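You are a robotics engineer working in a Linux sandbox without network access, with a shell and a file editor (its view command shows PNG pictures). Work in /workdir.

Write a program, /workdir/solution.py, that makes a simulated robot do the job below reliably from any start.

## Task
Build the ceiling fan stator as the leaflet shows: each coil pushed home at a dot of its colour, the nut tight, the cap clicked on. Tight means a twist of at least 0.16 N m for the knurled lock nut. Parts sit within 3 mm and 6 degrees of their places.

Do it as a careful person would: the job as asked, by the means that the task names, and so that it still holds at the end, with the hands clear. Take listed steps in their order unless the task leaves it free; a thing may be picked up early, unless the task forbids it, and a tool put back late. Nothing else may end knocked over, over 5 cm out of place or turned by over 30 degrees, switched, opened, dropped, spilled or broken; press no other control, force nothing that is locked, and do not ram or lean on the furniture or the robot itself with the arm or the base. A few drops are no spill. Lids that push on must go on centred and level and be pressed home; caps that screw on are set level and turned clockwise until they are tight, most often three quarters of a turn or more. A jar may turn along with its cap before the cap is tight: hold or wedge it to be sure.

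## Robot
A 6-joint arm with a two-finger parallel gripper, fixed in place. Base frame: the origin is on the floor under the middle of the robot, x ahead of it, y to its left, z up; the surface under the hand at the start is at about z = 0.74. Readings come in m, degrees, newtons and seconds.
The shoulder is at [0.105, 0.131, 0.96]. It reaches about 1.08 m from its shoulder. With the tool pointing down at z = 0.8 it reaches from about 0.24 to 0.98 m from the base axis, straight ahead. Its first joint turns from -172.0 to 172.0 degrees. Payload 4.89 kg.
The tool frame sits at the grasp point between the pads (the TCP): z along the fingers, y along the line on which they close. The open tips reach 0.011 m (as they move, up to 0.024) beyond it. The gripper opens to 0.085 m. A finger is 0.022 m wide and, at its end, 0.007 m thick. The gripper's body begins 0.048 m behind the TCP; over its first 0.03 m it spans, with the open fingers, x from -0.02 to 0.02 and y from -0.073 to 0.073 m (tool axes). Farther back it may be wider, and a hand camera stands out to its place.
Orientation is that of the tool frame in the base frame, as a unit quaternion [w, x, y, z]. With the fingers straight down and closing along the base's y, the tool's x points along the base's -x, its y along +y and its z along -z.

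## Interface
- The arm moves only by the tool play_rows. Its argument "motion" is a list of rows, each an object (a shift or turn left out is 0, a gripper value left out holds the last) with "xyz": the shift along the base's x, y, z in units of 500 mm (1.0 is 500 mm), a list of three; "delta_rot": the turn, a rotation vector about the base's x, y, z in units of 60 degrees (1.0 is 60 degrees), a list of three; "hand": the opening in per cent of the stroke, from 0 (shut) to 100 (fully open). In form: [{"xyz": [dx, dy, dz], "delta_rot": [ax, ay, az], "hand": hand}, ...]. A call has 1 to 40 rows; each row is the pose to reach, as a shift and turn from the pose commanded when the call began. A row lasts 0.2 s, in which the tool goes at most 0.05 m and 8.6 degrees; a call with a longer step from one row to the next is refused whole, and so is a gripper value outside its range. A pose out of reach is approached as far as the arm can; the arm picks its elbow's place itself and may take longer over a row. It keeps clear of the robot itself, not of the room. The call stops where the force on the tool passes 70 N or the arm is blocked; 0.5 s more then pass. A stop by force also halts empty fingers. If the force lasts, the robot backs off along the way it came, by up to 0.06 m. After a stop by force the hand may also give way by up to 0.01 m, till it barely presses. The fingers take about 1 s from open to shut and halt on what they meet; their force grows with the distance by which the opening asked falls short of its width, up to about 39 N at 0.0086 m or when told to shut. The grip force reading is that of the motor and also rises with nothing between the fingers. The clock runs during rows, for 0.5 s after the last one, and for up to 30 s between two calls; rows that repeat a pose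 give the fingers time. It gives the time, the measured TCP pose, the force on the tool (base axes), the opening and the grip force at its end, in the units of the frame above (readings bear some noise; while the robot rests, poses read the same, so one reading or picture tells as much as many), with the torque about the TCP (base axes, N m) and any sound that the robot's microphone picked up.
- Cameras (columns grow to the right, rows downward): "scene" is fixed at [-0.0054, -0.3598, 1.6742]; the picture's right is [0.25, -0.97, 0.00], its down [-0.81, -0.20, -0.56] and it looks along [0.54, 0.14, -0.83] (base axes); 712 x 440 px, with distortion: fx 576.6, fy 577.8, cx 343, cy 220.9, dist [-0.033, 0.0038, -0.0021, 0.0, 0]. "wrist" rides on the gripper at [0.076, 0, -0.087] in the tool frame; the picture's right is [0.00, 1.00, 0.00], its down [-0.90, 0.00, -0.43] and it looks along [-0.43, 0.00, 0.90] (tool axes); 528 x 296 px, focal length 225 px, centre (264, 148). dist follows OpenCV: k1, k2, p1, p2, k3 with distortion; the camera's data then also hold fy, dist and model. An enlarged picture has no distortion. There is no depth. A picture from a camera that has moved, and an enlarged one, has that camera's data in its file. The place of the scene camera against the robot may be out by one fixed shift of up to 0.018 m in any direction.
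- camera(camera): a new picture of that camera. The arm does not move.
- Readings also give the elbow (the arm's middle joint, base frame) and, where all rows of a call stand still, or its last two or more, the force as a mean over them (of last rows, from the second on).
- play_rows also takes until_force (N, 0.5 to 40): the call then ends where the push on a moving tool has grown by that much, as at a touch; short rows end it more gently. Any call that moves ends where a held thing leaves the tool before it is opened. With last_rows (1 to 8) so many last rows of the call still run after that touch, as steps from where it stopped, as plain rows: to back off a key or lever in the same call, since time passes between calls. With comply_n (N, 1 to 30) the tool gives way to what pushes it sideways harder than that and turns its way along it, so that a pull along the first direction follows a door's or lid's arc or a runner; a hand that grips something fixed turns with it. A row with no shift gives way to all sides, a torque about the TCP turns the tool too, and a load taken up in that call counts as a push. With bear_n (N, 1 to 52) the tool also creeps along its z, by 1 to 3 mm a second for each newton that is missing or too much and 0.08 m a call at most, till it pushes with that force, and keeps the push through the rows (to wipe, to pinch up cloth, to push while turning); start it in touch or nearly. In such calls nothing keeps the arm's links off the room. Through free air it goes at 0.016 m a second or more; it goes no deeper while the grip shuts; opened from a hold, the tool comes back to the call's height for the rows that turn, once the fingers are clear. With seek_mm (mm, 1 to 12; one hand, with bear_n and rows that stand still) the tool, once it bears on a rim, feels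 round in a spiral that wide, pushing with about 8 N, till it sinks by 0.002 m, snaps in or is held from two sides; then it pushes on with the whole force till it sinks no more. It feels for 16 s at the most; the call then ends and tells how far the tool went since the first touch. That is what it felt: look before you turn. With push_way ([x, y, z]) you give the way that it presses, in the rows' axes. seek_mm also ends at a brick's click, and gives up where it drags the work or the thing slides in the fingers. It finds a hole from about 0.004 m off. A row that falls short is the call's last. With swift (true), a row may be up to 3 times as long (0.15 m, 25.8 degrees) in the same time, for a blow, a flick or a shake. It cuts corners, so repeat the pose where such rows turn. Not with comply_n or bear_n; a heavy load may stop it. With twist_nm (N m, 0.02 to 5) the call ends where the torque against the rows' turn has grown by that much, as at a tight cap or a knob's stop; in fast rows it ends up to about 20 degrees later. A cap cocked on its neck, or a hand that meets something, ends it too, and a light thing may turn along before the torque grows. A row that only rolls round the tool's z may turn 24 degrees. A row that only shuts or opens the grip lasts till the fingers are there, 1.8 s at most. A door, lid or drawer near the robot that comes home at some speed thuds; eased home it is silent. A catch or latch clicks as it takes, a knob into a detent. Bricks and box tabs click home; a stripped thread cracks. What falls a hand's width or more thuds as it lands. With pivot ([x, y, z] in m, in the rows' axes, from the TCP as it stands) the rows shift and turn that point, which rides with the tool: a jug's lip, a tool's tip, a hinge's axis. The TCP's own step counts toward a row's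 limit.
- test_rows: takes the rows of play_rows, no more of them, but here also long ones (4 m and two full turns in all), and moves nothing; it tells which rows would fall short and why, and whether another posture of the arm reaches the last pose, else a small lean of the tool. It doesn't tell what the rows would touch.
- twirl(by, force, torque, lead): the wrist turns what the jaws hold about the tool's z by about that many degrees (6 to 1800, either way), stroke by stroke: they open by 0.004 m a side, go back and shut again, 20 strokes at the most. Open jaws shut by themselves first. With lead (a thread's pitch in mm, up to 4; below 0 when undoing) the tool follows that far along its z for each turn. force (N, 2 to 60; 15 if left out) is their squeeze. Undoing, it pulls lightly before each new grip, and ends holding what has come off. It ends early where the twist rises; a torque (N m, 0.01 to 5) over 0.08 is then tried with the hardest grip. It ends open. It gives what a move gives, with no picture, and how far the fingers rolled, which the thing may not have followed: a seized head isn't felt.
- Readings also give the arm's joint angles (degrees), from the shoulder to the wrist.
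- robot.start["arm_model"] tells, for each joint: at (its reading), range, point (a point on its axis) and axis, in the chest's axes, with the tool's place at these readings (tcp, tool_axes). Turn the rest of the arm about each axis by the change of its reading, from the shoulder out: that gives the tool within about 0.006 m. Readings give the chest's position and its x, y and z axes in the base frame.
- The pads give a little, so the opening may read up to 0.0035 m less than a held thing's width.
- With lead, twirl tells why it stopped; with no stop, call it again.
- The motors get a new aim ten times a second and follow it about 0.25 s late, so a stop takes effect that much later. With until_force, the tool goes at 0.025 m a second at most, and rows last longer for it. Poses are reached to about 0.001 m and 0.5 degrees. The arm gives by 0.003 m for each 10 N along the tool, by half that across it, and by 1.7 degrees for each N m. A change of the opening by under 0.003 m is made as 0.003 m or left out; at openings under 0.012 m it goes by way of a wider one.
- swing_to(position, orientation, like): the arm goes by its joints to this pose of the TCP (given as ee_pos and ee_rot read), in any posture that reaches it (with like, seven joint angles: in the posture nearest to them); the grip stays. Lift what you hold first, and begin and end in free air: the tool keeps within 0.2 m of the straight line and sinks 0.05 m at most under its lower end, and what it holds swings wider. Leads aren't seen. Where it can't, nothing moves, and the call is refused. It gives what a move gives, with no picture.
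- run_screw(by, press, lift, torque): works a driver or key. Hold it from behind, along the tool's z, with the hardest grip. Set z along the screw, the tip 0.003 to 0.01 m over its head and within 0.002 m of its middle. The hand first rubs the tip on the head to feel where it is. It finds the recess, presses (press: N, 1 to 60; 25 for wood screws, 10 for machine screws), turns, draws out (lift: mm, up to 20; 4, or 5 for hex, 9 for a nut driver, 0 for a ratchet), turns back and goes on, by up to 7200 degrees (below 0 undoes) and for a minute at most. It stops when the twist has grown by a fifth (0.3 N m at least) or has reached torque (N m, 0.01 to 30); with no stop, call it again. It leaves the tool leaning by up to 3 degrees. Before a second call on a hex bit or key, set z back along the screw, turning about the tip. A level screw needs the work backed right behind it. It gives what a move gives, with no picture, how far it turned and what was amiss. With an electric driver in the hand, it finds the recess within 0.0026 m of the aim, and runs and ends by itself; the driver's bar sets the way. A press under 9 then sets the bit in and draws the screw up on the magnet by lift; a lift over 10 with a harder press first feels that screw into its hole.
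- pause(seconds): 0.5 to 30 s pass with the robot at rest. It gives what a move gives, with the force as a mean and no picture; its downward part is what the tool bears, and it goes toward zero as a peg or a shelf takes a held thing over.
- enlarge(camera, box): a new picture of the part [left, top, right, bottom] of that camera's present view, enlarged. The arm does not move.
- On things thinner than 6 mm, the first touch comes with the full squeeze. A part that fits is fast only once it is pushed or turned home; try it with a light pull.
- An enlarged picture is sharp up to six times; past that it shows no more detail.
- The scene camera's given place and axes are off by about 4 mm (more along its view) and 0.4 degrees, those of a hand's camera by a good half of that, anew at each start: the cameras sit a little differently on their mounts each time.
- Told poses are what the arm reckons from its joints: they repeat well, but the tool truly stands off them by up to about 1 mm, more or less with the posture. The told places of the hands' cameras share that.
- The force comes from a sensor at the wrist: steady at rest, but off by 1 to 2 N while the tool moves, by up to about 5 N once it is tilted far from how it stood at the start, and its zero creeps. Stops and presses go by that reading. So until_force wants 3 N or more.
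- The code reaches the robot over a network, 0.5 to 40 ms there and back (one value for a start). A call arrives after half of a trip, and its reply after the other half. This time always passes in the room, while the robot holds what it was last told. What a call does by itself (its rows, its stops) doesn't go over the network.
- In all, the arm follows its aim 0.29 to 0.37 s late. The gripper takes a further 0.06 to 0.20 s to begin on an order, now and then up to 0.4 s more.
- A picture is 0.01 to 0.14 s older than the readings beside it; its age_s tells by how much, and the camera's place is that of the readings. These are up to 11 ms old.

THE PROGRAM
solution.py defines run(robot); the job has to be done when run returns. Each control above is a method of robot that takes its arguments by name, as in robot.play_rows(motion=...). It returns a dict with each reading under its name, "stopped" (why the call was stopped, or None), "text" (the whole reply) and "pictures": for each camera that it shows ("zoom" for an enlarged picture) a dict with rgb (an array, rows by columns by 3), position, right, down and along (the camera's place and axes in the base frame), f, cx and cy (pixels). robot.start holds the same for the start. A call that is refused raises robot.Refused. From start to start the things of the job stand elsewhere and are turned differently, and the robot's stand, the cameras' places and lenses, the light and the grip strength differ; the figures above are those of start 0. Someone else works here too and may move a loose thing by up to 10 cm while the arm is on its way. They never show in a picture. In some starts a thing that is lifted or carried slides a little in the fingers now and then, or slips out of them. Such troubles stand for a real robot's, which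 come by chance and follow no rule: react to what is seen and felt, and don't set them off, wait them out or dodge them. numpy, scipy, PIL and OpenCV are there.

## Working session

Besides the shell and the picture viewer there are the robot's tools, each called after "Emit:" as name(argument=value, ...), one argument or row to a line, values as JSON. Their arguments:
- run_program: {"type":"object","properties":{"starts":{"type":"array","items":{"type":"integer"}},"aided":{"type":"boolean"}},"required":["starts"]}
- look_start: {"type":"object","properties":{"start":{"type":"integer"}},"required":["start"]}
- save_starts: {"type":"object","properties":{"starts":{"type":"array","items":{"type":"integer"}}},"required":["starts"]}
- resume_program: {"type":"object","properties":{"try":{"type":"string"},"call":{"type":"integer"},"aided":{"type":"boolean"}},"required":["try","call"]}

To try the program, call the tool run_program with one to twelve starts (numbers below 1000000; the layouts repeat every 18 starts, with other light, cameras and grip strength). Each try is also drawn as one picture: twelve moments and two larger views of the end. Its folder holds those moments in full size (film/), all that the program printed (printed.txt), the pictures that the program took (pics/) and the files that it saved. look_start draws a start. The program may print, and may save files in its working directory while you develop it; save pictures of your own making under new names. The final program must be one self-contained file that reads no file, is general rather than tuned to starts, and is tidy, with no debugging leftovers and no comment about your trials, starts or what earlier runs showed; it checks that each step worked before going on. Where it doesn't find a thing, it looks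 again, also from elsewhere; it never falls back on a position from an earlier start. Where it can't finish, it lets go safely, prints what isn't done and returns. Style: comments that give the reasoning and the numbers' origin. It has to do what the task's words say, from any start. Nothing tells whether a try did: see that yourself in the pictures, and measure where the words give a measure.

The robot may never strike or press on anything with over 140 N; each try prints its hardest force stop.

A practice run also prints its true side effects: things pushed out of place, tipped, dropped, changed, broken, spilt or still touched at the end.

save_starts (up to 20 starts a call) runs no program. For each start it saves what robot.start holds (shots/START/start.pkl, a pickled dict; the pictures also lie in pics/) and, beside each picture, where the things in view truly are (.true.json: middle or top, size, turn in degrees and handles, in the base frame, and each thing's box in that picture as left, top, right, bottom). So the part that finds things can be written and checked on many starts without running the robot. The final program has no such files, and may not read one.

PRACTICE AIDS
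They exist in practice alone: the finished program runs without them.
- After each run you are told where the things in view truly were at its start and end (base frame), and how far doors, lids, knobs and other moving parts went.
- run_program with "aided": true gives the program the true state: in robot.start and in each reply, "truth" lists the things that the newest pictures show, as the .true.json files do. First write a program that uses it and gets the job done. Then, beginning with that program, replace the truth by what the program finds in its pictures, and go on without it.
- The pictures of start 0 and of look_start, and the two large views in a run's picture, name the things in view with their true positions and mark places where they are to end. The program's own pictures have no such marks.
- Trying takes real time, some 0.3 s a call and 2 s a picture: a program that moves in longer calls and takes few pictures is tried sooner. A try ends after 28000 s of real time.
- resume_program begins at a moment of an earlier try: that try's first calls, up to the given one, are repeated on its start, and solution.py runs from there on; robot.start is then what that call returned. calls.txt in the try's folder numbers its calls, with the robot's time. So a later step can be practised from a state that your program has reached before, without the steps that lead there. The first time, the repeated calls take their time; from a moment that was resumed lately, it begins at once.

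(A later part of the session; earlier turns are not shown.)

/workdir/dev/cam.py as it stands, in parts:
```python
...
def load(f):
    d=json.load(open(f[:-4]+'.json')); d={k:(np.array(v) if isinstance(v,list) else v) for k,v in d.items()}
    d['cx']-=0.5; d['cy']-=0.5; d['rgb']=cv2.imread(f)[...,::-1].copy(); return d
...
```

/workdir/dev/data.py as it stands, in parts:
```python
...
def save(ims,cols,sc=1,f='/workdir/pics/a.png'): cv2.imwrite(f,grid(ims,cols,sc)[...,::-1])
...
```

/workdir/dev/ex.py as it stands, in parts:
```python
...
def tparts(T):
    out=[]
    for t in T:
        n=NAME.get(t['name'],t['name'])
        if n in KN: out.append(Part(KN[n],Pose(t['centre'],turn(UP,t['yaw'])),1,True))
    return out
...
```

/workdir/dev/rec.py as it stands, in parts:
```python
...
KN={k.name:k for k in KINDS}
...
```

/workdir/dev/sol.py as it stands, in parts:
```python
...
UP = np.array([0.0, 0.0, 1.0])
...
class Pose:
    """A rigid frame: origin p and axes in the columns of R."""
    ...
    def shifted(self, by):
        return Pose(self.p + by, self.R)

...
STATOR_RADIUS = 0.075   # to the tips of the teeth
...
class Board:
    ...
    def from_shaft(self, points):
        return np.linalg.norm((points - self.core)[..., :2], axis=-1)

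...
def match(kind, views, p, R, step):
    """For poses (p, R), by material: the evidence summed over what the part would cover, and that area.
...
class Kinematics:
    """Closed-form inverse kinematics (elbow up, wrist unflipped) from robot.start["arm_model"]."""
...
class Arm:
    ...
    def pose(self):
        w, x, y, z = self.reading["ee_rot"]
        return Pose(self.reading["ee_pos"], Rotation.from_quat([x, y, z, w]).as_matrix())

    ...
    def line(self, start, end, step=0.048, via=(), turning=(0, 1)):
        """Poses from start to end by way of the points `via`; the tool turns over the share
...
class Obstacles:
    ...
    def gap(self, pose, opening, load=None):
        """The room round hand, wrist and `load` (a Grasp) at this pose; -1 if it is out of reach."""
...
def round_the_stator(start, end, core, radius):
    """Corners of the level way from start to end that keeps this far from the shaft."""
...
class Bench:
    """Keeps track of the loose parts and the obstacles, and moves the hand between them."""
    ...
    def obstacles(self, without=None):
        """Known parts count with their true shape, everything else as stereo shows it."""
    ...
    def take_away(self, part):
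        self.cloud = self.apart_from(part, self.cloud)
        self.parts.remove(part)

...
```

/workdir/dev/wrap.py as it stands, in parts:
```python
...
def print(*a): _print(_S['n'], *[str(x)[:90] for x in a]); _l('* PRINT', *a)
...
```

```bash
cd /workdir && grep -n -A22 'INJECT joint' runs/019_start5/log.txt | grep -v enlarge | cut -c1-200; grep '^\* ' runs/019_start5/log.txt | tail -12 | cut -c1-200; echo; grep -n -A75 'INJECT washer' runs/019_start2/log.txt | grep -v enlarge | cut -c1-210 | tail -58
```

```text
670:* INJECT joint cup from shaft 40 z 0.923 [0.673, -0.448, 0.923]
671-* PRINT Trying again: the part slipped out of the fingers
672-#560 946.1 play_ 3  [0.6735, -0.448, 0.9354] [0.3, 0.0, -0.5] -0.02 0.0 30.2 
673-#561 947.4 play_ 3  [0.6737, -0.4492, 0.9364] [0.1, 0.4, -0.6] -0.01 0.0 30.0 
674-#562 949.1 play_ 5  [0.6586, -0.4747, 1.0164] [0.0, 0.6, -0.4] 0.0 0.0853 0.1 
676-#564 950.6 play_ 4  [0.6838, -0.4204, 1.0165] [-0.1, 0.1, -0.3] 0.0 0.0853 0.1 
678-#566 954.1 play_ 11  [0.9348, -0.0941, 0.9318] [-0.6, 0.5, -0.5] 0.0 0.0853 0.0 
680-#568 955.6 play_ 4  [0.9342, -0.1443, 0.9319] [-0.2, 0.8, -0.7] 0.0 0.0853 0.1 
682-#570 957.4 play_ 5  [0.9343, -0.2597, 0.9327] [0.1, 0.1, -0.4] 0.0 0.0853 0.1 
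684-#572 961.0 play_ 11  [0.9396, -0.0644, 1.0154] [0.2, 0.8, -0.3] -0.02 0.0853 0.1 
686-#574 962.5 play_ 4  [0.8846, -0.0892, 1.0149] [0.1, 0.8, 0.1] -0.02 0.0853 0.1 
688-* examine joint cup [0.932, -0.119, 0.765] tilt 48 yaw -101 q 0.38 rest 0 -> None None 1.4s
689-#576 966.1 play_ 12  [0.9789, -0.262, 0.9455] [0.1, 0.4, -1.2] -0.03 0.0853 0.0 
691-#578 967.6 play_ 4  [0.9788, -0.3118, 0.9458] [0.4, 0.4, -0.7] -0.02 0.0853 0.1 
* PRINT Trying again: the part slipped out of the fingers
* examine joint cup [0.932, -0.119, 0.765] tilt 48 yaw -101 q 0.38 rest 0 -> None None 1.4s
* examine joint cup [1.097, -0.286, 0.766] tilt 53 yaw -40 q 0.18 rest 0 -> None None 0.9s
* examine joint cup [0.725, -0.633, 0.767] tilt 58 yaw -61 q 0.18 rest 0 -> None None 0.8s
* survey 5.7s cloud 26532 board [-310.0, -126.0] [309.0, 163.0]
* examine joint cup [0.796, -0.582, 0.766] tilt 52 yaw -40 q 0.14 rest 0 -> None None 0.9s
* survey 3.7s cloud 28771 board [-310.0, -126.0] [309.0, 163.0]
* examine joint cup [0.663, -0.469, 0.821] tilt 0 yaw 64 q 0.38 rest 1 -> None None 1.9s
* examine joint cup [0.931, -0.118, 0.765] tilt 48 yaw -139 q 0.36 rest 0 -> None None 1.5s
* examine joint cup [1.096, -0.288, 0.766] tilt 53 yaw -60 q 0.20 rest 0 -> None None 0.9s
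* PRINT Gave up: no loose joint cup is to be seen. Not done: joint cup, spacer, bearing, washer, nut, cap
* END [('red', 59.8, -6.9, 0), ('red', 58.3, -6.9, 0), ('yel', 58.6, -6.9, 0), ('yel', 59.6, -6.9, 0), ('blu', 58.1, -6.9, 0), ('blu', 59.7, -6.9, 0), ('red', 58.2, -6.9, 0), ('red', 60.2, -6.9, 0), (

810-#679 1104.3 play_ 3  [0.6305, -0.306, 0.9206] [0.3, -0.7, 0.3] -0.03 0.0847 0.1 
812-#681 1105.6 play_ 3  [0.6304, -0.3058, 0.9267] [-0.3, -0.4, 0.4] -0.04 0.0853 0.1 
813-#682 1107.1 play_ 4  [0.6306, -0.2559, 0.9269] [-0.7, -1.5, -0.2] -0.04 0.0853 0.1 
814-#683 1108.3 play_ 3  [0.6306, -0.2559, 0.9206] [-0.3, -1.4, 1.5] -0.03 0.0853 0.0 
816-#685 1109.6 play_ 3  [0.6304, -0.256, 0.9269] [-0.5, -0.6, 0.3] -0.03 0.0853 0.1 
817-#686 1111.3 play_ 5  [0.6287, -0.141, 0.9267] [-0.1, -1.1, 0.4] -0.03 0.0853 0.0 
818-#687 1112.5 play_ 3  [0.6291, -0.1412, 0.9208] [-0.5, -0.9, 0.9] -0.03 0.0853 0.1 
820-* examine washer [0.613, -0.281, 0.754] tilt 0 yaw 118 q 0.65 rest 1 -> washer [0.613, -0.28, 0.754] tilt 0 yaw -120 q 0.79 rest 1 [('fibre washer', [1.3, 0.5, 0.8], -89.0, 0)] 0.6s
821-* pick washer final True tilt -0 w 28.0 open 40.0 gap 2.2 skew 0 lean 0 then -0 roll -54
822-#689 1114.4 play_ 3  [0.6288, -0.1411, 0.9269] [-0.6, -0.9, -0.2] -0.03 0.0853 0.1 
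823-#690 1116.0 play_ 5  [0.6137, -0.2811, 0.9264] [-0.9, -0.4, 1.0] -0.02 0.0405 0.1 
824-#691 1117.9 play_ 6  [0.6135, -0.2811, 0.8097] [-0.9, -0.5, 0.1] -0.02 0.0405 0.0 
825-#692 1119.9 play_ 7 {'until_force': 5} [0.6139, -0.2815, 0.7754] [-0.4, -0.2, 1.7] -0.04 0.0405 0.1 
826-#693 1121.6 play_ 1  [0.6141, -0.281, 0.7787] [-0.6, -0.1, 9.3] -0.02 0.0 24.6 
827-#694 1123.4 play_ 1  [0.6141, -0.2809, 0.7788] [0.1, -1.0, 0.0] -0.03 0.0401 0.0 
828-#695 1124.7 play_ 3  [0.6133, -0.2811, 0.8097] [-0.4, -0.6, 0.8] -0.04 0.0401 0.1 
829-* PRINT Trying again: the fingers did not close on the washer
830-#696 1127.1 play_ 9  [0.6134, -0.281, 0.9358] [-0.5, -0.2, 0.1] -0.03 0.0401 0.0 
831-#697 1128.6 play_ 4  [0.6314, -0.3057, 0.9265] [0.0, -1.1, 0.4] -0.04 0.0853 0.2 
832-#698 1129.8 play_ 3  [0.6315, -0.3058, 0.9205] [-0.6, -0.6, 0.0] -0.02 0.0853 0.1 
834-#700 1131.1 play_ 3  [0.6315, -0.3055, 0.9264] [0.0, -1.1, 0.3] -0.05 0.0853 0.1 
835-#701 1132.6 play_ 4  [0.6304, -0.2557, 0.9269] [-0.3, -0.2, -0.2] -0.04 0.0853 0.0 
836-#702 1133.8 play_ 3  [0.6302, -0.2558, 0.9206] [-0.7, -0.8, 0.2] -0.03 0.0853 0.1 
838-#704 1135.1 play_ 3  [0.6302, -0.2558, 0.9271] [0.0, -0.8, 0.1] -0.05 0.0853 0.1 
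839-#705 1136.8 play_ 5  [0.6295, -0.1404, 0.9268] [0.3, -0.9, 0.4] -0.03 0.0853 0.0 
840-#706 1138.0 play_ 3  [0.6297, -0.1404, 0.9206] [0.0, -0.8, 0.3] -0.03 0.0853 0.0 
842-* examine washer [0.613, -0.28, 0.754] tilt 0 yaw -120 q 0.79 rest 1 -> washer [0.614, -0.285, 0.754] tilt 0 yaw -180 q 0.76 rest 1 [('fibre washer', [1.3, 0.5, 0.8], -97.0, 0)] 0.5s
843-* pick washer final True tilt -0 w 28.0 open 40.0 gap 2.2 skew 0 lean 0 then -0 roll 80
844-#708 1139.9 play_ 3  [0.6294, -0.1407, 0.9266] [0.1, -0.4, -0.1] -0.06 0.0853 0.1 
845-#709 1144.0 play_ 17  [0.6146, -0.2858, 0.9267] [-0.1, -0.6, 0.0] -0.02 0.0394 0.1 
846-#710 1145.8 play_ 6  [0.6144, -0.2859, 0.8101] [0.0, -0.7, 0.1] -0.05 0.0394 0.0 
847-#711 1147.8 play_ 7 {'until_force': 5} [0.6145, -0.2861, 0.7755] [-1.0, 0.0, 1.4] -0.02 0.0394 0.1 
848-#712 1149.5 play_ 1  [0.6154, -0.2868, 0.7786] [0.9, -1.4, 8.2] -0.04 0.0 25.0 
849-#713 1151.3 play_ 1  [0.6152, -0.2866, 0.7787] [-0.8, -0.8, 0.0] -0.06 0.0401 0.1 
850-#714 1152.6 play_ 3  [0.6144, -0.2856, 0.8102] [-0.6, -0.3, 0.3] -0.03 0.0401 0.1 
851-* PRINT Trying again: the fingers did not close on the washer
852-#715 1155.0 play_ 9  [0.6142, -0.2857, 0.935] [-0.8, -1.0, 0.0] -0.05 0.0401 0.0 
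853-#716 1159.1 play_ 17  [0.6323, -0.3106, 0.9267] [-0.8, -0.6, 0.9] -0.02 0.0847 0.1 
854-#717 1160.4 play_ 3  [0.6321, -0.3107, 0.9204] [-0.4, -0.6, 0.6] -0.03 0.0847 0.0 
856-#719 1161.6 play_ 3  [0.632, -0.3108, 0.9268] [-0.3, -0.7, 0.4] -0.04 0.0847 0.1 
857-#720 1163.1 play_ 4  [0.6318, -0.2603, 0.9263] [-1.0, -1.1, 0.7] -0.04 0.0847 0.1 
858-#721 1164.3 play_ 3  [0.6317, -0.2605, 0.92] [-0.4, -0.5, 0.1] -0.04 0.0847 0.0 
860-#723 1165.6 play_ 3  [0.6317, -0.2606, 0.927] [-0.2, -0.3, -0.2] -0.05 0.0847 0.1 
861-#724 1167.2 play_ 5  [0.6305, -0.1456, 0.9269] [-1.0, -0.3, 0.8] -0.04 0.0847 0.1 
862-#725 1168.5 play_ 3  [0.6303, -0.1456, 0.9202] [-0.3, -1.1, 0.6] -0.04 0.0847 0.0 
864-* examine washer [0.614, -0.285, 0.754] tilt 0 yaw -180 q 0.76 rest 1 -> washer [0.609, -0.283, 0.754] tilt 0 yaw -180 q 0.75 rest 1 [('fibre washer', [0.8, 0.2, 0.8], -97.0, 0)] 0.6s
865-* pick washer final True tilt 0 w 28.0 open 40.0 gap 2.2 skew 0 lean 0 then -0 roll -55
866-#727 1177.8 play_ 3  [0.6306, -0.1455, 0.9269] [0.0, -0.8, 1.0] -0.03 0.0847 0.0 
867-#728 1179.6 play_ 5  [0.6087, -0.2834, 0.9261] [-0.4, -0.8, 0.8] -0.04 0.0405 0.1 
868-#729 1181.4 play_ 6  [0.6095, -0.2832, 0.8103] [0.6, -0.1, 0.1] -0.03 0.0405 0.1 
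869-#730 1183.5 play_ 7 {'until_force': 5} [0.6094, -0.2832, 0.7752] [-0.4, 0.1, 2.8] -0.01 0.0405 0.1 
870-#731 1185.1 play_ 1  [0.6094, -0.2835, 0.7788] [0.9, -1.0, 2.0] -0.04 0.0 23.8 ['stopped in row 1: the held thing left the tool; the commanded pose is now the measured one']
871-#732 1186.5 play_ 1  [0.6094, -0.2834, 0.7788] [0.0, -0.8, 0.8] -0.03 0.0401 0.1 
872-#733 1187.8 play_ 3  [0.6089, -0.2824, 0.8094] [0.1, -1.4, 0.1] -0.05 0.0401 0.1 
873-#734 1189.0 play_ 3  [0.6088, -0.2834, 0.8094] [-0.2, -0.9, -0.2] -0.04 0.0401 0.1 
874-* PRINT Trying again: the fingers did not close on the washer
875-#735 1191.5 play_ 9  [0.6087, -0.2833, 0.936] [-0.5, -0.6, -0.1] -0.04 0.0401 0.1 
876-#736 1193.0 play_ 4  [0.6263, -0.3079, 0.9261] [-0.8, -0.8, 0.7] -0.04 0.0853 0.1 
```

```bash
cd /workdir && cat > /tmp/p1.py <<'E'
import sys; sys.path.insert(0,'/workdir/dev')
from ex import *
def pics(run,a,b):
    R,board,mount,wood=load(run); return [r for r in R if r[0]=='pic' and a<=r[1]<=b]
if __name__=='__main__':
    P=pics('019_start5',560,572)+pics('019_start2',676,712)[-4:]
    print([p[1] for p in P]); save([p[2]['rgb'] for p in P[:2]+P[-4:-2]],2)
E
python3 /tmp/p1.py
```

```text
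[563, 565, 567, 569, 571, 688, 699, 703, 707]
```

View /workdir/pics/a.png

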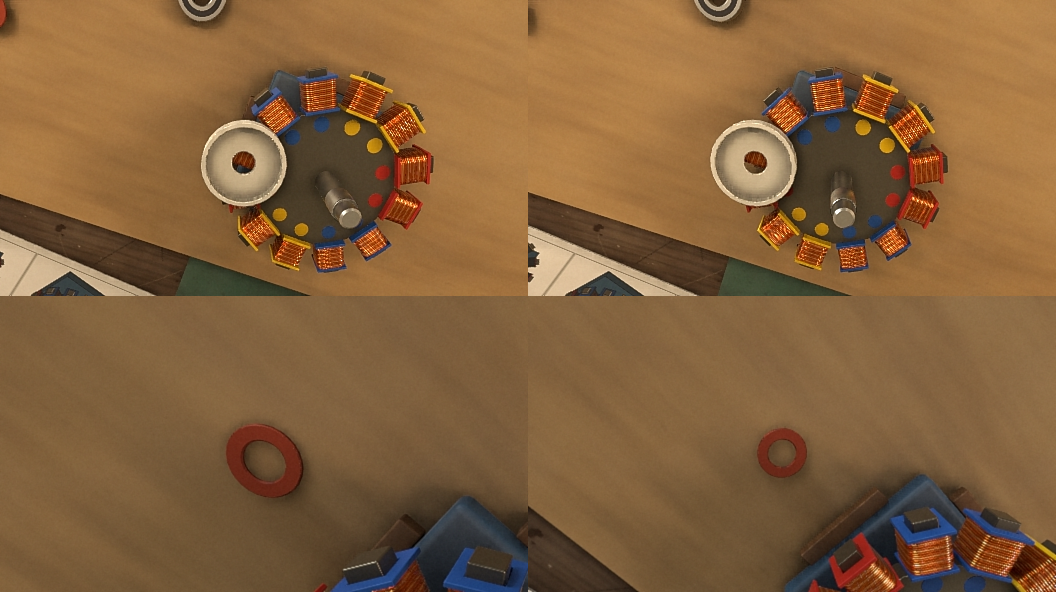

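```bash
cd /workdir && f(){ grep -n -B$3 -m1 "$2" runs/019_start$1/log.txt | grep -v enlarge | cut -d- -f2- | cut -c1-175; echo; }; f 15 'does not go onto' 62 | head -32;  f 4 'does not go onto' 70 | head -32; f 13 'did not stay' 24
```

```text
#129 211.3 play_ 5  [0.9248, -0.223, 0.9253] [0.4, -0.7, 0.7] 0.01 0.0341 0.1 
#130 214.1 play_ 6  [0.9249, -0.2225, 0.8188] [0.4, -0.1, 1.0] 0.02 0.0341 0.1 
#131 216.1 play_ 7 {'until_force': 5} [0.9249, -0.2221, 0.7838] [0.4, 0.1, 0.9] 0.04 0.0341 0.0 
#132 217.6 play_ 1  [0.9249, -0.2228, 0.7837] [0.4, 0.1, 0.8] 0.04 0.0221 32.3 
* load red coil -0.0 [([-1.2, 0.1, -0.5], 0)]
#134 219.2 play_ 4  [0.9251, -0.2231, 0.819] [0.4, 0.1, -0.2] 0.02 0.0221 32.0 
#135 220.5 play_ 3  [0.925, -0.2229, 0.8276] [0.4, -0.1, -0.4] 0.0 0.0221 32.2 
#136 224.0 play_ 14  [0.762, -0.2087, 0.8276] [0.3, 0.0, 0.0] 0.02 0.0221 31.6 
#137 225.3 play_ 3  [0.762, -0.2087, 0.8275] [0.5, -0.2, 0.3] 0.02 0.0221 32.0 
* load red coil 16.2 [([-0.4, 0.2, 17.3], 6)]
#139 226.8 play_ 4  [0.7575, -0.2252, 0.8429] [0.6, 0.4, 0.1] 0.03 0.0221 32.0 
#140 229.0 play_ 8 {'until_force': 9} [0.7565, -0.2323, 0.8448] [-0.1, 1.2, 3.2] 0.03 0.0221 31.5 
#141 230.9 play_ 5 {'until_force': 9} [0.7551, -0.2374, 0.8448] [0.5, 2.0, 3.0] 0.01 0.0221 31.4 ['stopped in row 5: the force on the tool changed by as much as was asked; the
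#142 232.3 play_ 4  [0.7575, -0.2255, 0.8418] [0.4, -0.5, 0.7] 0.03 0.0221 32.1 
#143 233.6 play_ 3  [0.7583, -0.2255, 0.8437] [0.6, -0.4, 0.3] 0.02 0.0221 31.9 
* load red coil 0.4 [([-0.4, -0.2, 1.3], 5)]
#145 234.9 play_ 3  [0.7582, -0.2254, 0.8444] [0.4, -0.3, 0.2] 0.02 0.0221 32.3 
#146 237.2 play_ 8 {'until_force': 9} [0.7568, -0.2331, 0.8447] [0.0, 0.8, 0.5] 0.01 0.0221 31.8 
#147 239.0 play_ 5 {'until_force': 9} [0.7549, -0.2381, 0.8446] [1.0, 1.2, 0.4] 0.02 0.0221 32.1 ['stopped in row 5: the force on the tool changed by as much as was asked; the
#148 240.5 play_ 4  [0.7586, -0.2258, 0.8446] [0.4, -0.5, 0.5] 0.02 0.0221 31.7 
#149 241.8 play_ 3  [0.7586, -0.2259, 0.8446] [0.2, -0.5, 0.4] 0.02 0.0221 31.6 
#150 243.1 play_ 3  [0.7576, -0.2258, 0.8424] [0.5, -0.6, 0.6] 0.0 0.0221 32.0 
#151 245.0 play_ 8 {'until_force': 9} [0.7575, -0.2267, 0.8423] [0.8, 1.0, 0.7] 0.01 0.0221 31.7 ['stopped in row 7: the force on the tool changed by as much as was asked; the
#152 246.3 play_ 3  [0.7586, -0.226, 0.8412] [0.4, -0.2, 0.5] 0.03 0.0221 31.8 
#153 247.6 play_ 3  [0.7576, -0.2258, 0.8419] [0.3, -0.3, 0.5] 0.03 0.0221 31.4 
#154 248.8 play_ 3  [0.7594, -0.2261, 0.8439] [0.3, 0.1, 0.6] 0.02 0.0221 31.7 
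#155 251.3 play_ 8 {'until_force': 9} [0.7577, -0.2301, 0.8446] [0.3, 0.0, 0.6] 0.02 0.0221 31.7 ['stopped in row 8: the force on the tool changed by as much as was asked; the
#156 252.6 play_ 3  [0.7595, -0.2259, 0.8426] [0.4, -0.4, 0.5] 0.0 0.0221 31.8 
#157 253.9 play_ 3  [0.7592, -0.2258, 0.8434] [0.2, -0.2, 0.2] 0.01 0.0221 31.5 
#158 255.1 play_ 3  [0.7572, -0.2255, 0.8434] [0.7, -0.3, 0.3] 0.02 0.0221 31.8 
#159 257.6 play_ 8 {'until_force': 9} [0.7565, -0.2291, 0.8447] [1.8, 0.9, 2.8] 0.03 0.0221 31.5 ['stopped in row 8: the force on the tool changed by as much as was asked; the
#160 258.9 play_ 3  [0.7561, -0.2247, 0.8417] [0.3, -0.2, 0.4] 0.02 0.0221 31.9 
#431 704.0 play_ 4  [0.7152, -0.109, 0.9314] [-0.7, -0.4, 0.1] 0.03 0.0847 0.1 
#433 705.7 play_ 5  [0.7143, -0.2244, 0.9321] [-0.5, 0.1, 0.2] 0.03 0.0847 0.0 
* examine blue coil [0.698, -0.084, 0.766] tilt 0 yaw 113 q 1.00 rest 1 -> blue coil [0.697, -0.084, 0.766] tilt 0 yaw 113 q 0.54 rest 1 [('blue coil', [0.4, -0.4, 0.0], 113.0
* pick blue coil final True tilt 0 w 22.0 open 34.0 gap 7.8 skew 0 lean -0 then 0 roll 47
#435 709.8 play_ 11  [0.6975, -0.0845, 0.9259] [-0.5, -0.3, -0.1] 0.03 0.0345 0.0 
#436 711.6 play_ 6  [0.6975, -0.0847, 0.819] [-0.6, -0.1, 0.0] 0.02 0.0345 0.0 
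#437 713.7 play_ 7 {'until_force': 5} [0.6972, -0.0845, 0.7838] [-0.8, 0.0, 0.3] 0.05 0.0345 0.1 
#438 715.2 play_ 1  [0.6972, -0.0845, 0.7838] [-0.9, -0.3, 0.5] 0.05 0.022 37.7 
* load blue coil 0.6 [([0.5, 0.0, -0.4], 0)]
#440 716.7 play_ 4  [0.6974, -0.0843, 0.8195] [-0.8, 0.5, -0.5] 0.03 0.022 37.7 
#441 718.0 play_ 3  [0.6973, -0.0845, 0.8273] [-0.5, -0.3, -0.6] 0.02 0.022 37.9 
#442 721.7 play_ 15  [0.6954, -0.3557, 0.8277] [-0.1, 0.1, 0.0] 0.03 0.022 37.5 
#443 723.0 play_ 3  [0.6954, -0.3556, 0.8278] [-0.5, 0.3, 0.0] 0.03 0.022 38.1 
* load blue coil 13.0 [([0.4, 0.5, 14.6], 5)]
#445 724.5 play_ 4  [0.6798, -0.3595, 0.8392] [0.0, 0.1, -0.6] 0.04 0.022 38.1 
#446 726.7 play_ 8 {'until_force': 9} [0.6729, -0.362, 0.8422] [0.5, 1.1, 3.9] 0.0 0.022 38.0 
#447 728.6 play_ 5 {'until_force': 9} [0.6667, -0.3637, 0.842] [0.7, 0.2, 2.6] 0.02 0.022 38.3 ['stopped in row 5: the force on the tool changed by as much as was asked; the c
#448 730.0 play_ 4  [0.679, -0.3591, 0.837] [-0.8, 0.0, -0.1] 0.04 0.022 38.7 
#449 731.3 play_ 3  [0.6792, -0.3603, 0.8398] [-0.8, 0.1, -0.2] 0.02 0.022 37.6 
* load blue coil 1.2 [([0.0, -0.4, 2.2], 5)]
#451 732.6 play_ 3  [0.6792, -0.3601, 0.8415] [-0.7, 0.0, -0.2] 0.0 0.022 38.1 
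#452 734.9 play_ 8 {'until_force': 9} [0.6728, -0.3618, 0.8423] [0.2, -0.1, 2.9] 0.03 0.022 37.7 
#453 736.9 play_ 5 {'until_force': 9} [0.6666, -0.3637, 0.8422] [1.9, -0.5, 0.9] 0.07 0.022 37.8 ['stopped in row 5: the force on the tool changed by as much as was asked; the
#454 738.3 play_ 4  [0.6787, -0.36, 0.8401] [-0.4, 0.2, -0.2] 0.03 0.022 38.5 
#455 739.6 play_ 3  [0.6799, -0.3602, 0.8414] [-1.0, -0.2, -0.1] 0.05 0.022 37.6 
#456 740.8 play_ 3  [0.68, -0.3603, 0.8383] [-0.7, 0.3, -0.2] 0.05 0.022 37.4 
#457 742.9 play_ 8 {'until_force': 9} [0.6776, -0.3605, 0.8392] [0.3, 0.5, 0.1] 0.01 0.022 37.5 ['stopped in row 8: the force on the tool changed by as much as was asked; the 
#458 744.2 play_ 3  [0.6794, -0.36, 0.8378] [-0.4, 0.0, -0.1] 0.03 0.022 37.7 
#459 745.4 play_ 3  [0.6794, -0.36, 0.8377] [-0.5, -0.1, 0.1] 0.03 0.022 38.2 
#460 746.7 play_ 3  [0.6793, -0.361, 0.8396] [-0.5, 0.0, -0.4] 0.02 0.022 37.3 
#461 748.7 play_ 8 {'until_force': 9} [0.6781, -0.3618, 0.8397] [0.8, 0.3, 0.3] 0.02 0.022 37.9 ['stopped in row 7: the force on the tool changed by as much as was asked; the 
#462 749.9 play_ 3  [0.6789, -0.3607, 0.8393] [-0.8, 0.3, -0.3] 0.04 0.022 37.8 
#412 686.7 play_ 7 {'until_force': 5} [0.8146, -0.0806, 0.7841] [-0.1, 0.6, 0.6] 0.02 0.0338 0.0 
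#413 688.2 play_ 1  [0.8146, -0.0806, 0.7841] [0.0, 0.8, 0.6] 0.02 0.022 32.0 
* load blue coil 2.2 [([0.7, 0.3, -0.1], 180)]
#415 689.8 play_ 4  [0.8145, -0.0808, 0.8191] [0.1, 0.3, -0.1] -0.01 0.022 32.1 
#416 691.1 play_ 3  [0.8145, -0.0805, 0.828] [0.2, 0.0, 0.0] -0.01 0.022 32.3 
#417 694.8 play_ 15  [0.7305, -0.3027, 0.8272] [0.1, 0.3, 0.0] -0.01 0.022 31.7 
#418 696.0 play_ 3  [0.7305, -0.3026, 0.8271] [0.1, 0.2, -0.1] -0.01 0.022 31.8 
* load blue coil 13.6 []
#420 697.5 play_ 4  [0.7157, -0.2988, 0.8391] [4.4, -1.5, -0.4] -0.01 0.022 32.1 
#421 699.6 play_ 8 {'until_force': 9} [0.7135, -0.2981, 0.8418] [0.1, 0.8, 0.3] -0.02 0.022 32.1 ['stopped in row 8: the force on the tool changed by as much as was asked; the
#422 700.9 play_ 3  [0.7148, -0.2986, 0.8388] [0.1, 0.4, 0.5] 0.0 0.022 32.2 
#423 702.2 play_ 3  [0.7141, -0.2974, 0.8375] [0.4, 0.3, 0.1] 0.0 0.022 31.7 
* load blue coil 17.8 [([6.0, 0.0, 9.9], 141)]
#425 703.5 play_ 3  [0.7141, -0.2971, 0.8438] [0.3, 0.3, -0.1] -0.01 0.022 31.8 
#426 705.8 play_ 8 {'until_force': 9} [0.7098, -0.2961, 0.8457] [6.4, -0.6, 1.5] 0.02 0.022 31.5 
#427 707.4 play_ 5 {'until_force': 9} [0.6992, -0.2936, 0.8437] [3.6, -0.8, -0.7] 0.0 0.0216 31.7 
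#428 708.5 play_ 1  [0.6983, -0.293, 0.8437] [0.6, 0.2, 0.7] 0.0 0.0263 0.0 
#429 710.0 play_ 4  [0.6982, -0.293, 0.8694] [0.0, 0.3, -0.1] -0.01 0.0263 0.1 
#430 711.9 play_ 6  [0.726, -0.3006, 0.8264] [0.2, 0.4, 0.5] 0.01 0.0155 0.0 
#431 714.9 play_ 12 {'until_force': 4} [0.7033, -0.2941, 0.826] [0.4, 0.3, 0.6] 0.0 0.0155 0.2 
#432 717.0 play_ 7  [0.7256, -0.3002, 0.8525] [-0.1, 0.1, 0.0] -0.01 0.0155 0.0 
527:* PRINT Trying again: the coil did not stay on its tooth
```

```bash
cd /workdir && for s in 0 1 5 9 8 15 2; do grep '^\* \|^#' runs/019_start$s/log.txt | grep -B12 -A22 -m1 'did not close' | grep '^\* examine\|^\* pick\|^\* PRINT' | cut -c1-190; echo; done;  grep -B9 -A16 'finger met' runs/019_start12/log.txt | grep -v enlarge | cut -c1-190
```

```text
* examine red coil [0.768, -0.28, 0.766] tilt 0 yaw 86 q 0.69 rest 1 -> red coil [0.767, -0.28, 0.766] tilt 0 yaw 88 q 0.71 rest 1 [('red coil', [-0.4, -0.6, 0.2], 87.0, 0)] 1.3s
* pick red coil final True tilt -0 w 22.0 open 34.0 gap 7.0 skew 0 lean -0 then -0 roll 61
* PRINT Trying again: the fingers did not close on the red coil
* examine red coil [0.767, -0.28, 0.766] tilt 0 yaw 88 q 0.71 rest 1 -> None None 2.6s
* examine red coil [0.74, -0.214, 0.766] tilt 0 yaw 88 q 0.72 rest 1 -> red coil [0.74, -0.214, 0.766] tilt 0 yaw 88 q 0.72 rest 1 [('red coil', [-1.1, -0.7, 0.2], 88.0, 0)] 1.3s
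* pick red coil final True tilt -0 w 22.0 open 34.0 gap 7.4 skew 0 lean -0 then -0 roll 64

* examine red coil [0.749, -0.183, 0.766] tilt 0 yaw 91 q 0.68 rest 1 -> red coil [0.748, -0.183, 0.766] tilt 0 yaw 91 q 0.68 rest 1 [('red coil', [-0.8, -0.4, 0.0], -89.0, 0)] 1.4s
* pick red coil final True tilt -0 w 22.0 open 34.0 gap 11.4 skew 0 lean -0 then 0 roll 64
* PRINT Trying again: the fingers did not close on the red coil
* examine red coil [0.748, -0.183, 0.766] tilt 0 yaw 91 q 0.68 rest 1 -> None None 2.5s
* examine red coil [0.684, -0.18, 0.766] tilt 0 yaw 91 q 0.65 rest 1 -> red coil [0.683, -0.181, 0.766] tilt 0 yaw 91 q 0.63 rest 1 [('red coil', [-0.5, -0.6, 0.0], -89.0, 0)] 1.3s
* pick red coil final False tilt -30 w 22.0 open 34.0 gap 5.8 skew 0 lean 0 then -30 roll -21

* examine red coil [0.87, -0.388, 0.766] tilt 0 yaw 66 q 1.00 rest 1 -> red coil [0.87, -0.388, 0.766] tilt 0 yaw 66 q 0.62 rest 1 [('red coil', [-1.1, -1.2, 0.2], 66.0, 0)] 1.3s
* pick red coil final True tilt -0 w 22.0 open 34.0 gap 8.9 skew 0 lean -0 then -0 roll 80
* PRINT Trying again: the fingers did not close on the red coil
* examine red coil [0.87, -0.388, 0.766] tilt 0 yaw 66 q 0.62 rest 1 -> red coil [0.907, -0.352, 0.766] tilt 0 yaw 64 q 0.46 rest 1 [('red coil', [-1.1, -0.9, 0.2], 64.0, 0)] 1.5s
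* pick red coil final False tilt 10 w 22.0 open 34.0 gap 10.1 skew 0 lean 0 then 10 roll -6

* examine red coil [0.898, -0.167, 0.766] tilt 0 yaw 51 q 0.62 rest 1 -> red coil [0.898, -0.168, 0.766] tilt 0 yaw 53 q 0.64 rest 1 [('red coil', [-0.0, -0.6, 0.1], 53.0, 0)] 1.8s
* pick red coil final False tilt -0 w 22.0 open 34.0 gap 8.9 skew 0 lean 0 then 0 roll 17
* PRINT Trying again: the fingers did not close on the red coil
* examine red coil [0.898, -0.168, 0.766] tilt 0 yaw 53 q 0.64 rest 1 -> None None 2.9s
* examine red coil [0.837, -0.214, 0.766] tilt 0 yaw 52 q 0.56 rest 1 -> red coil [0.838, -0.215, 0.766] tilt 0 yaw 55 q 0.70 rest 1 [('red coil', [0.7, -0.5, 0.1], 55.0, 0)] 1.8s
* pick red coil final True tilt 0 w 22.0 open 34.0 gap 6.9 skew 0 lean 0 then 0 roll -80

* examine yellow coil [0.743, -0.049, 0.766] tilt 0 yaw 150 q 0.67 rest 1 -> yellow coil [0.742, -0.05, 0.766] tilt 0 yaw 151 q 0.70 rest 1 [('yellow coil', [0.4, 0.1, 0.1], 150.0, 0)] 1.2s
* pick yellow coil final True tilt -0 w 22.0 open 34.0 gap 11.9 skew 0 lean -0 then 0 roll 14
* PRINT Trying again: the fingers did not close on the yellow coil
* examine yellow coil [0.742, -0.05, 0.766] tilt 0 yaw 151 q 0.70 rest 1 -> yellow coil [0.799, -0.071, 0.77] tilt 49 yaw 95 q 0.45 rest 0 [('yellow coil', [-0.6, -0.4, 3.7], -85.0, 0)] 1.2s
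* pick yellow coil final False tilt -20 w 22.0 open 34.0 gap 3.7 skew 0 lean -1 then 29 roll -17

* examine blue coil [0.995, -0.183, 0.766] tilt 0 yaw 123 q 0.53 rest 1 -> blue coil [0.995, -0.183, 0.766] tilt 0 yaw 122 q 0.50 rest 1 [('blue coil', [-0.6, 0.1, -0.3], 121.0, 0)] 1.2s
* pick blue coil final False tilt 20 w 22.0 open 34.0 gap 5.9 skew 0 lean -0 then 20 roll 41
* PRINT Trying again: the fingers did not close on the blue coil
* examine blue coil [0.995, -0.183, 0.766] tilt 0 yaw 122 q 0.50 rest 1 -> None None 2.3s
* examine blue coil [0.93, -0.147, 0.766] tilt 0 yaw 119 q 0.44 rest 1 -> blue coil [0.931, -0.148, 0.766] tilt 0 yaw 123 q 0.53 rest 1 [('blue coil', [-0.4, 0.1, -0.3], 122.0, 0)] 1.3s
* pick blue coil final True tilt -0 w 22.0 open 34.0 gap 11.9 skew 0 lean 0 then 0 roll 39

* examine bearing [0.554, -0.326, 0.758] tilt 0 yaw 60 q 0.32 rest 1 -> bearing [0.552, -0.325, 0.758] tilt 0 yaw 80 q 0.89 rest 1 [('shaft bearing', [0.4, -0.3, 1.3], -135.0, 0)] 0.6s
* pick bearing final True tilt -0 w 35.0 open 47.0 gap 7.1 skew 0 lean 0 then -0 roll -2
* PRINT Trying again: the fingers did not close on the bearing
* examine bearing [0.552, -0.325, 0.758] tilt 0 yaw 80 q 0.89 rest 1 -> None None 1.3s

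#220 357.2 play_ 5  [0.8389, -0.2248, 0.9322] [0.1, 0.2, -1.0] 0.0 0.0848 0.0 
* examine yellow coil [0.821, -0.084, 0.766] tilt 0 yaw 136 q 0.69 rest 1 -> yellow coil [0.82, -0.085, 0.766] tilt 0 yaw 135 q 0.70 rest 1 [('yellow coil', [-0.1, -0.0, -0.1], -45.0, 0)] 1.
* pick yellow coil final True tilt -0 w 22.0 open 34.0 gap 3.0 skew 0 lean -0 then -0 roll 29
#222 360.5 play_ 8  [0.8201, -0.0852, 0.9259] [-0.3, -0.6, -0.6] 0.01 0.034 0.0 
#223 362.4 play_ 6  [0.8202, -0.0853, 0.8233] [-0.1, -0.2, -0.1] 0.01 0.034 0.0 
#224 364.5 play_ 7 {'until_force': 5} [0.821, -0.0856, 0.797] [-0.4, -0.2, 0.4] 0.02 0.0344 0.4 ['stopped in row 7: the force on the tool changed by as much as was asked; the commanded pose 
#225 365.7 play_ 3  [0.8189, -0.0847, 0.8228] [0.1, -0.3, -1.0] -0.02 0.0344 0.0 
#226 367.0 play_ 3  [0.82, -0.0854, 0.8228] [-0.6, -0.3, -1.0] 0.0 0.034 0.0 
* PRINT Trying again: a finger met something on its way down
#227 369.2 play_ 8  [0.82, -0.0854, 0.936] [-0.3, -0.3, -1.3] -0.02 0.0344 0.1 
#228 371.6 play_ 8  [0.8376, -0.0595, 0.9319] [-0.4, -0.7, -0.5] 0.01 0.0853 0.1 
#230 373.1 play_ 4  [0.8375, -0.1103, 0.932] [0.4, -0.2, -0.6] 0.01 0.0853 0.0 
#232 375.0 play_ 5  [0.8377, -0.2257, 0.9325] [0.0, -0.4, -0.6] -0.01 0.0853 0.0 
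* examine yellow coil [0.82, -0.085, 0.766] tilt 0 yaw 135 q 0.70 rest 1 -> yellow coil [0.82, -0.085, 0.766] tilt 0 yaw 135 q 0.70 rest 1 [('yellow coil', [-0.3, 0.0, -0.1], -45.0, 0)] 1.0s
* pick yellow coil final False tilt 0 w 22.0 open 34.0 gap 11.9 skew 0 lean 0 then 0 roll -61
#234 378.2 play_ 8  [0.82, -0.0853, 0.9256] [0.1, -0.9, -0.5] 0.02 0.034 0.2 
#235 380.0 play_ 6  [0.8201, -0.0855, 0.8193] [0.2, -0.4, -0.3] 0.01 0.034 0.0 
#236 382.1 play_ 7 {'until_force': 5} [0.8202, -0.0855, 0.7837] [-0.1, -0.4, -0.3] 0.01 0.034 0.1 
#237 383.5 play_ 1  [0.8202, -0.0854, 0.7837] [-0.2, -0.2, -0.2] 0.0 0.0221 41.5 
#238 385.0 play_ 4  [0.8203, -0.0856, 0.8191] [0.0, -0.3, -1.6] -0.01 0.0221 41.8 
* set_down [0.798, -0.114, 0.784] 0.0s
#239 386.4 play_ 3  [0.8199, -0.0853, 0.8276] [-0.2, -0.2, -1.3] 0.0 0.0221 41.8 
```

```bash
cd /workdir && cat > /tmp/s1.py <<'E'
import re,glob
out=[]
for f in sorted(glob.glob('/workdir/runs/01[789]*/log.txt')):
    L=[l for l in open(f)]
    first=None; cur=None
    for l in L:
        if l.startswith('* pick'): first=None; cur=None
        m=re.match(r'\* load \w+ coil (\S+) (.*)',l)
        if m:
            if first is None: first=float(m[1])
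            elif cur is None: cur=[round(float(m[1])-first,1),m[2][-22:].strip(),0]
        if cur and "'until_force': 9" in l: cur[2]+=1
        if cur and (l.startswith('* MOUNTED') or l.startswith('* PRINT')):
            out.append((cur[0],cur[1],cur[2],l[2:9],f.split('/')[-2])); cur=None
print(len(out)); 
for o in sorted(out):
    if abs(o[0])>1.5 or o[2]>2: print(o)
E
python3 /tmp/s1.py
cat > /tmp/s2.py <<'E'
import sys; sys.path.insert(0,'/workdir/dev')
from ex import *
import collections
st=pickle.load(open('/workdir/shots/0/start.pkl','rb'))
class A(Arm):
    def __init__(s): s.kinematics=Kinematics(st)
arm=A(); cnt=collections.Counter()
for run in ('019_start15','019_start3','019_start9','019_start0'):
    R,board,mount,wood=load(run); cloud=None; prev=None
    for i,r in enumerate(R):
        if r[0]=='examine': cloud=r[5]; prev=None
        if r[0]=='load':
            if prev is None: prev=r; T=[x for x in R[:i] if x[0]=='pic'][-2][3]; continue
            if prev=='x': continue
            a,b=Pose(*prev[3]),Pose(*r[3]); prev='x'
            be=Bench(arm,None,board,0); be.cloud=cloud; be.parts=[p for p in tparts(T) if board.from_shaft(p.pose.p)>.08]
            held=min(be.parts,key=lambda p:np.linalg.norm(p.pose.p-a.p)); be.take_away(held); ob=be.obstacles()
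            class G: in_hand=Pose(*r[4]); kind=KN[r[2]]
            res=[]
            for rad in (.04,.05):
              for h in (.012,.03):
                s,e=(p.shifted(UP*max(0,board.core[2]+h-p.p[2])) for p in (a,b))
                P=arm.line(s,e,.03,round_the_stator(s.p,e.p,board.core,STATOR_RADIUS+rad))
                g=np.array([ob.gap(p,.022,G) for p in P]); res.append('%.0f@r%.0f'%(g.min()*1000,1000*board.from_shaft(P[g.argmin()].p)))
            print(run[4:],res)
E
python3 /tmp/s2.py
```

```text
398
(-0.2, '([0.2, 0.5, -1.3], 0)]', 3, 'MOUNTED', '018_start52')
(-0.2, '[-0.3, -0.2, 1.5], 0)]', 3, 'MOUNTED', '019_start2')
(0.6, '([0.1, 0.1, -0.3], 0)]', 3, 'MOUNTED', '019_start1')
(1.0, '-0.8, 0.5, 1.9], 180)]', 3, 'MOUNTED', '018_start23')
(1.8, '([0.3, -0.2, 2.3], 0)]', 2, 'MOUNTED', '018_start23')
(2.0, '([-0.2, 0.1, 2.3], 0)]', 2, 'MOUNTED', '019_start0')
(2.0, '[-0.4, -0.8, 3.1], 2)]', 2, 'MOUNTED', '018_start23')
(2.2, '([-0.8, 0.2, 2.1], 0)]', 2, 'MOUNTED', '017_start11')
(2.2, '[1.2, 0.3, 1.8], 180)]', 2, 'MOUNTED', '019_start0')
(3.0, '[([0.8, 0.3, 2.7], 0)]', 2, 'MOUNTED', '019_start0')
(3.2, '([0.3, -0.1, 2.8], 0)]', 2, 'MOUNTED', '019_start13')
(3.4, '([0.4, -0.5, 3.4], 0)]', 2, 'MOUNTED', '019_start12')
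(5.4, '[-1.1, -0.1, 6.2], 3)]', 3, 'MOUNTED', '018_start28')
(8.2, '[-0.5, -0.3, 8.9], 1)]', 2, 'MOUNTED', '018_start28')
(11.2, '-1.3, -0.1, 11.3], 1)]', 2, 'MOUNTED', '019_start12')
(11.4, '[]', 3, 'PRINT T', '019_start13')
(12.4, '([0.4, 0.5, 14.6], 5)]', 16, 'PRINT T', '019_start4')
(13.8, '0.1, 0.4, 18.9], 170)]', 11, 'PRINT T', '017_start0')
(14.8, '.9, -0.5, 16.9], 173)]', 6, 'MOUNTED', '018_start35')
(16.2, '[-0.4, 0.2, 17.3], 6)]', 16, 'PRINT T', '019_start15')
(17.2, '1.1, 0.4, 17.8], 178)]', 2, 'MOUNTED', '017_start0')
start15 ['12@r171', '12@r171', '12@r171', '12@r171']
start15 ['12@r197', '12@r197', '12@r197', '12@r197']
start15 ['12@r134', '12@r134', '12@r135', '12@r135']
start15 ['8@r115', '12@r231', '12@r231', '12@r231']
start15 ['6@r115', '12@r222', '12@r221', '12@r221']
start15 ['12@r130', '12@r130', '12@r131', '12@r131']
start15 ['12@r118', '12@r230', '12@r231', '12@r231']
start15 ['9@r115', '12@r271', '12@r270', '12@r270']
start15 ['6@r105', '12@r169', '6@r105', '12@r168']
start15 ['8@r115', '12@r227', '12@r226', '12@r226']
start15 ['8@r115', '12@r282', '12@r281', '12@r281']
start15 ['12@r320', '12@r320', '12@r320', '12@r320']
start15 ['12@r179', '12@r179', '12@r178', '12@r178']
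start3 ['11@r116', '12@r154', '12@r154', '12@r154']
start3 ['12@r183', '12@r183', '12@r182', '12@r182']
start3 ['9@r114', '12@r192', '12@r192', '12@r192']
start3 ['8@r114', '12@r217', '12@r217', '12@r217']
start3 ['12@r115', '12@r115', '12@r125', '12@r125']
start3 ['6@r114', '12@r138', '12@r137', '12@r137']
start3 ['8@r114', '12@r208', '12@r207', '12@r207']
start3 ['6@r105', '12@r247', '6@r105', '12@r246']
start3 ['12@r184', '12@r184', '12@r183', '12@r183']
start3 ['6@r115', '12@r268', '12@r269', '12@r269']
start3 ['12@r266', '12@r266', '12@r265', '12@r265']
start3 ['12@r273', '12@r273', '12@r273', '12@r273']
start9 ['12@r165', '12@r165', '12@r165', '12@r165']
start9 ['12@r212', '12@r212', '12@r212', '12@r212']
start9 ['9@r114', '12@r149', '12@r149', '12@r149']
start9 ['9@r115', '12@r158', '12@r159', '12@r159']
start9 ['12@r171', '12@r171', '12@r171', '12@r171']
start9 ['10@r117', '12@r200', '12@r202', '12@r202']
start9 ['7@r114', '12@r138', '12@r139', '12@r139']
start9 ['6@r106', '12@r114', '6@r106', '12@r127']
start9 ['7@r115', '12@r244', '12@r245', '12@r245']
start9 ['8@r115', '12@r269', '12@r269', '12@r269']
start9 ['10@r116', '12@r271', '12@r271', '12@r271']
start9 ['12@r279', '12@r279', '12@r279', '12@r279']
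start0 ['12@r164', '12@r164', '12@r164', '12@r164']
start0 ['12@r183', '12@r183', '12@r183', '12@r183']
start0 ['6@r114', '12@r218', '12@r218', '12@r218']
start0 ['9@r115', '12@r217', '12@r218', '12@r218']
start0 ['10@r115', '12@r156', '12@r156', '12@r156']
start0 ['12@r167', '12@r167', '12@r166', '12@r166']
start0 ['9@r115', '12@r272', '12@r272', '12@r272']
start0 ['7@r105', '12@r192', '7@r105', '12@r191']
start0 ['9@r117', '12@r283', '12@r284', '12@r284']
start0 ['8@r115', '12@r190', '12@r191', '12@r191']
start0 ['12@r271', '12@r271', '12@r271', '12@r271']
start0 ['12@r298', '12@r298', '12@r298', '12@r298']
```

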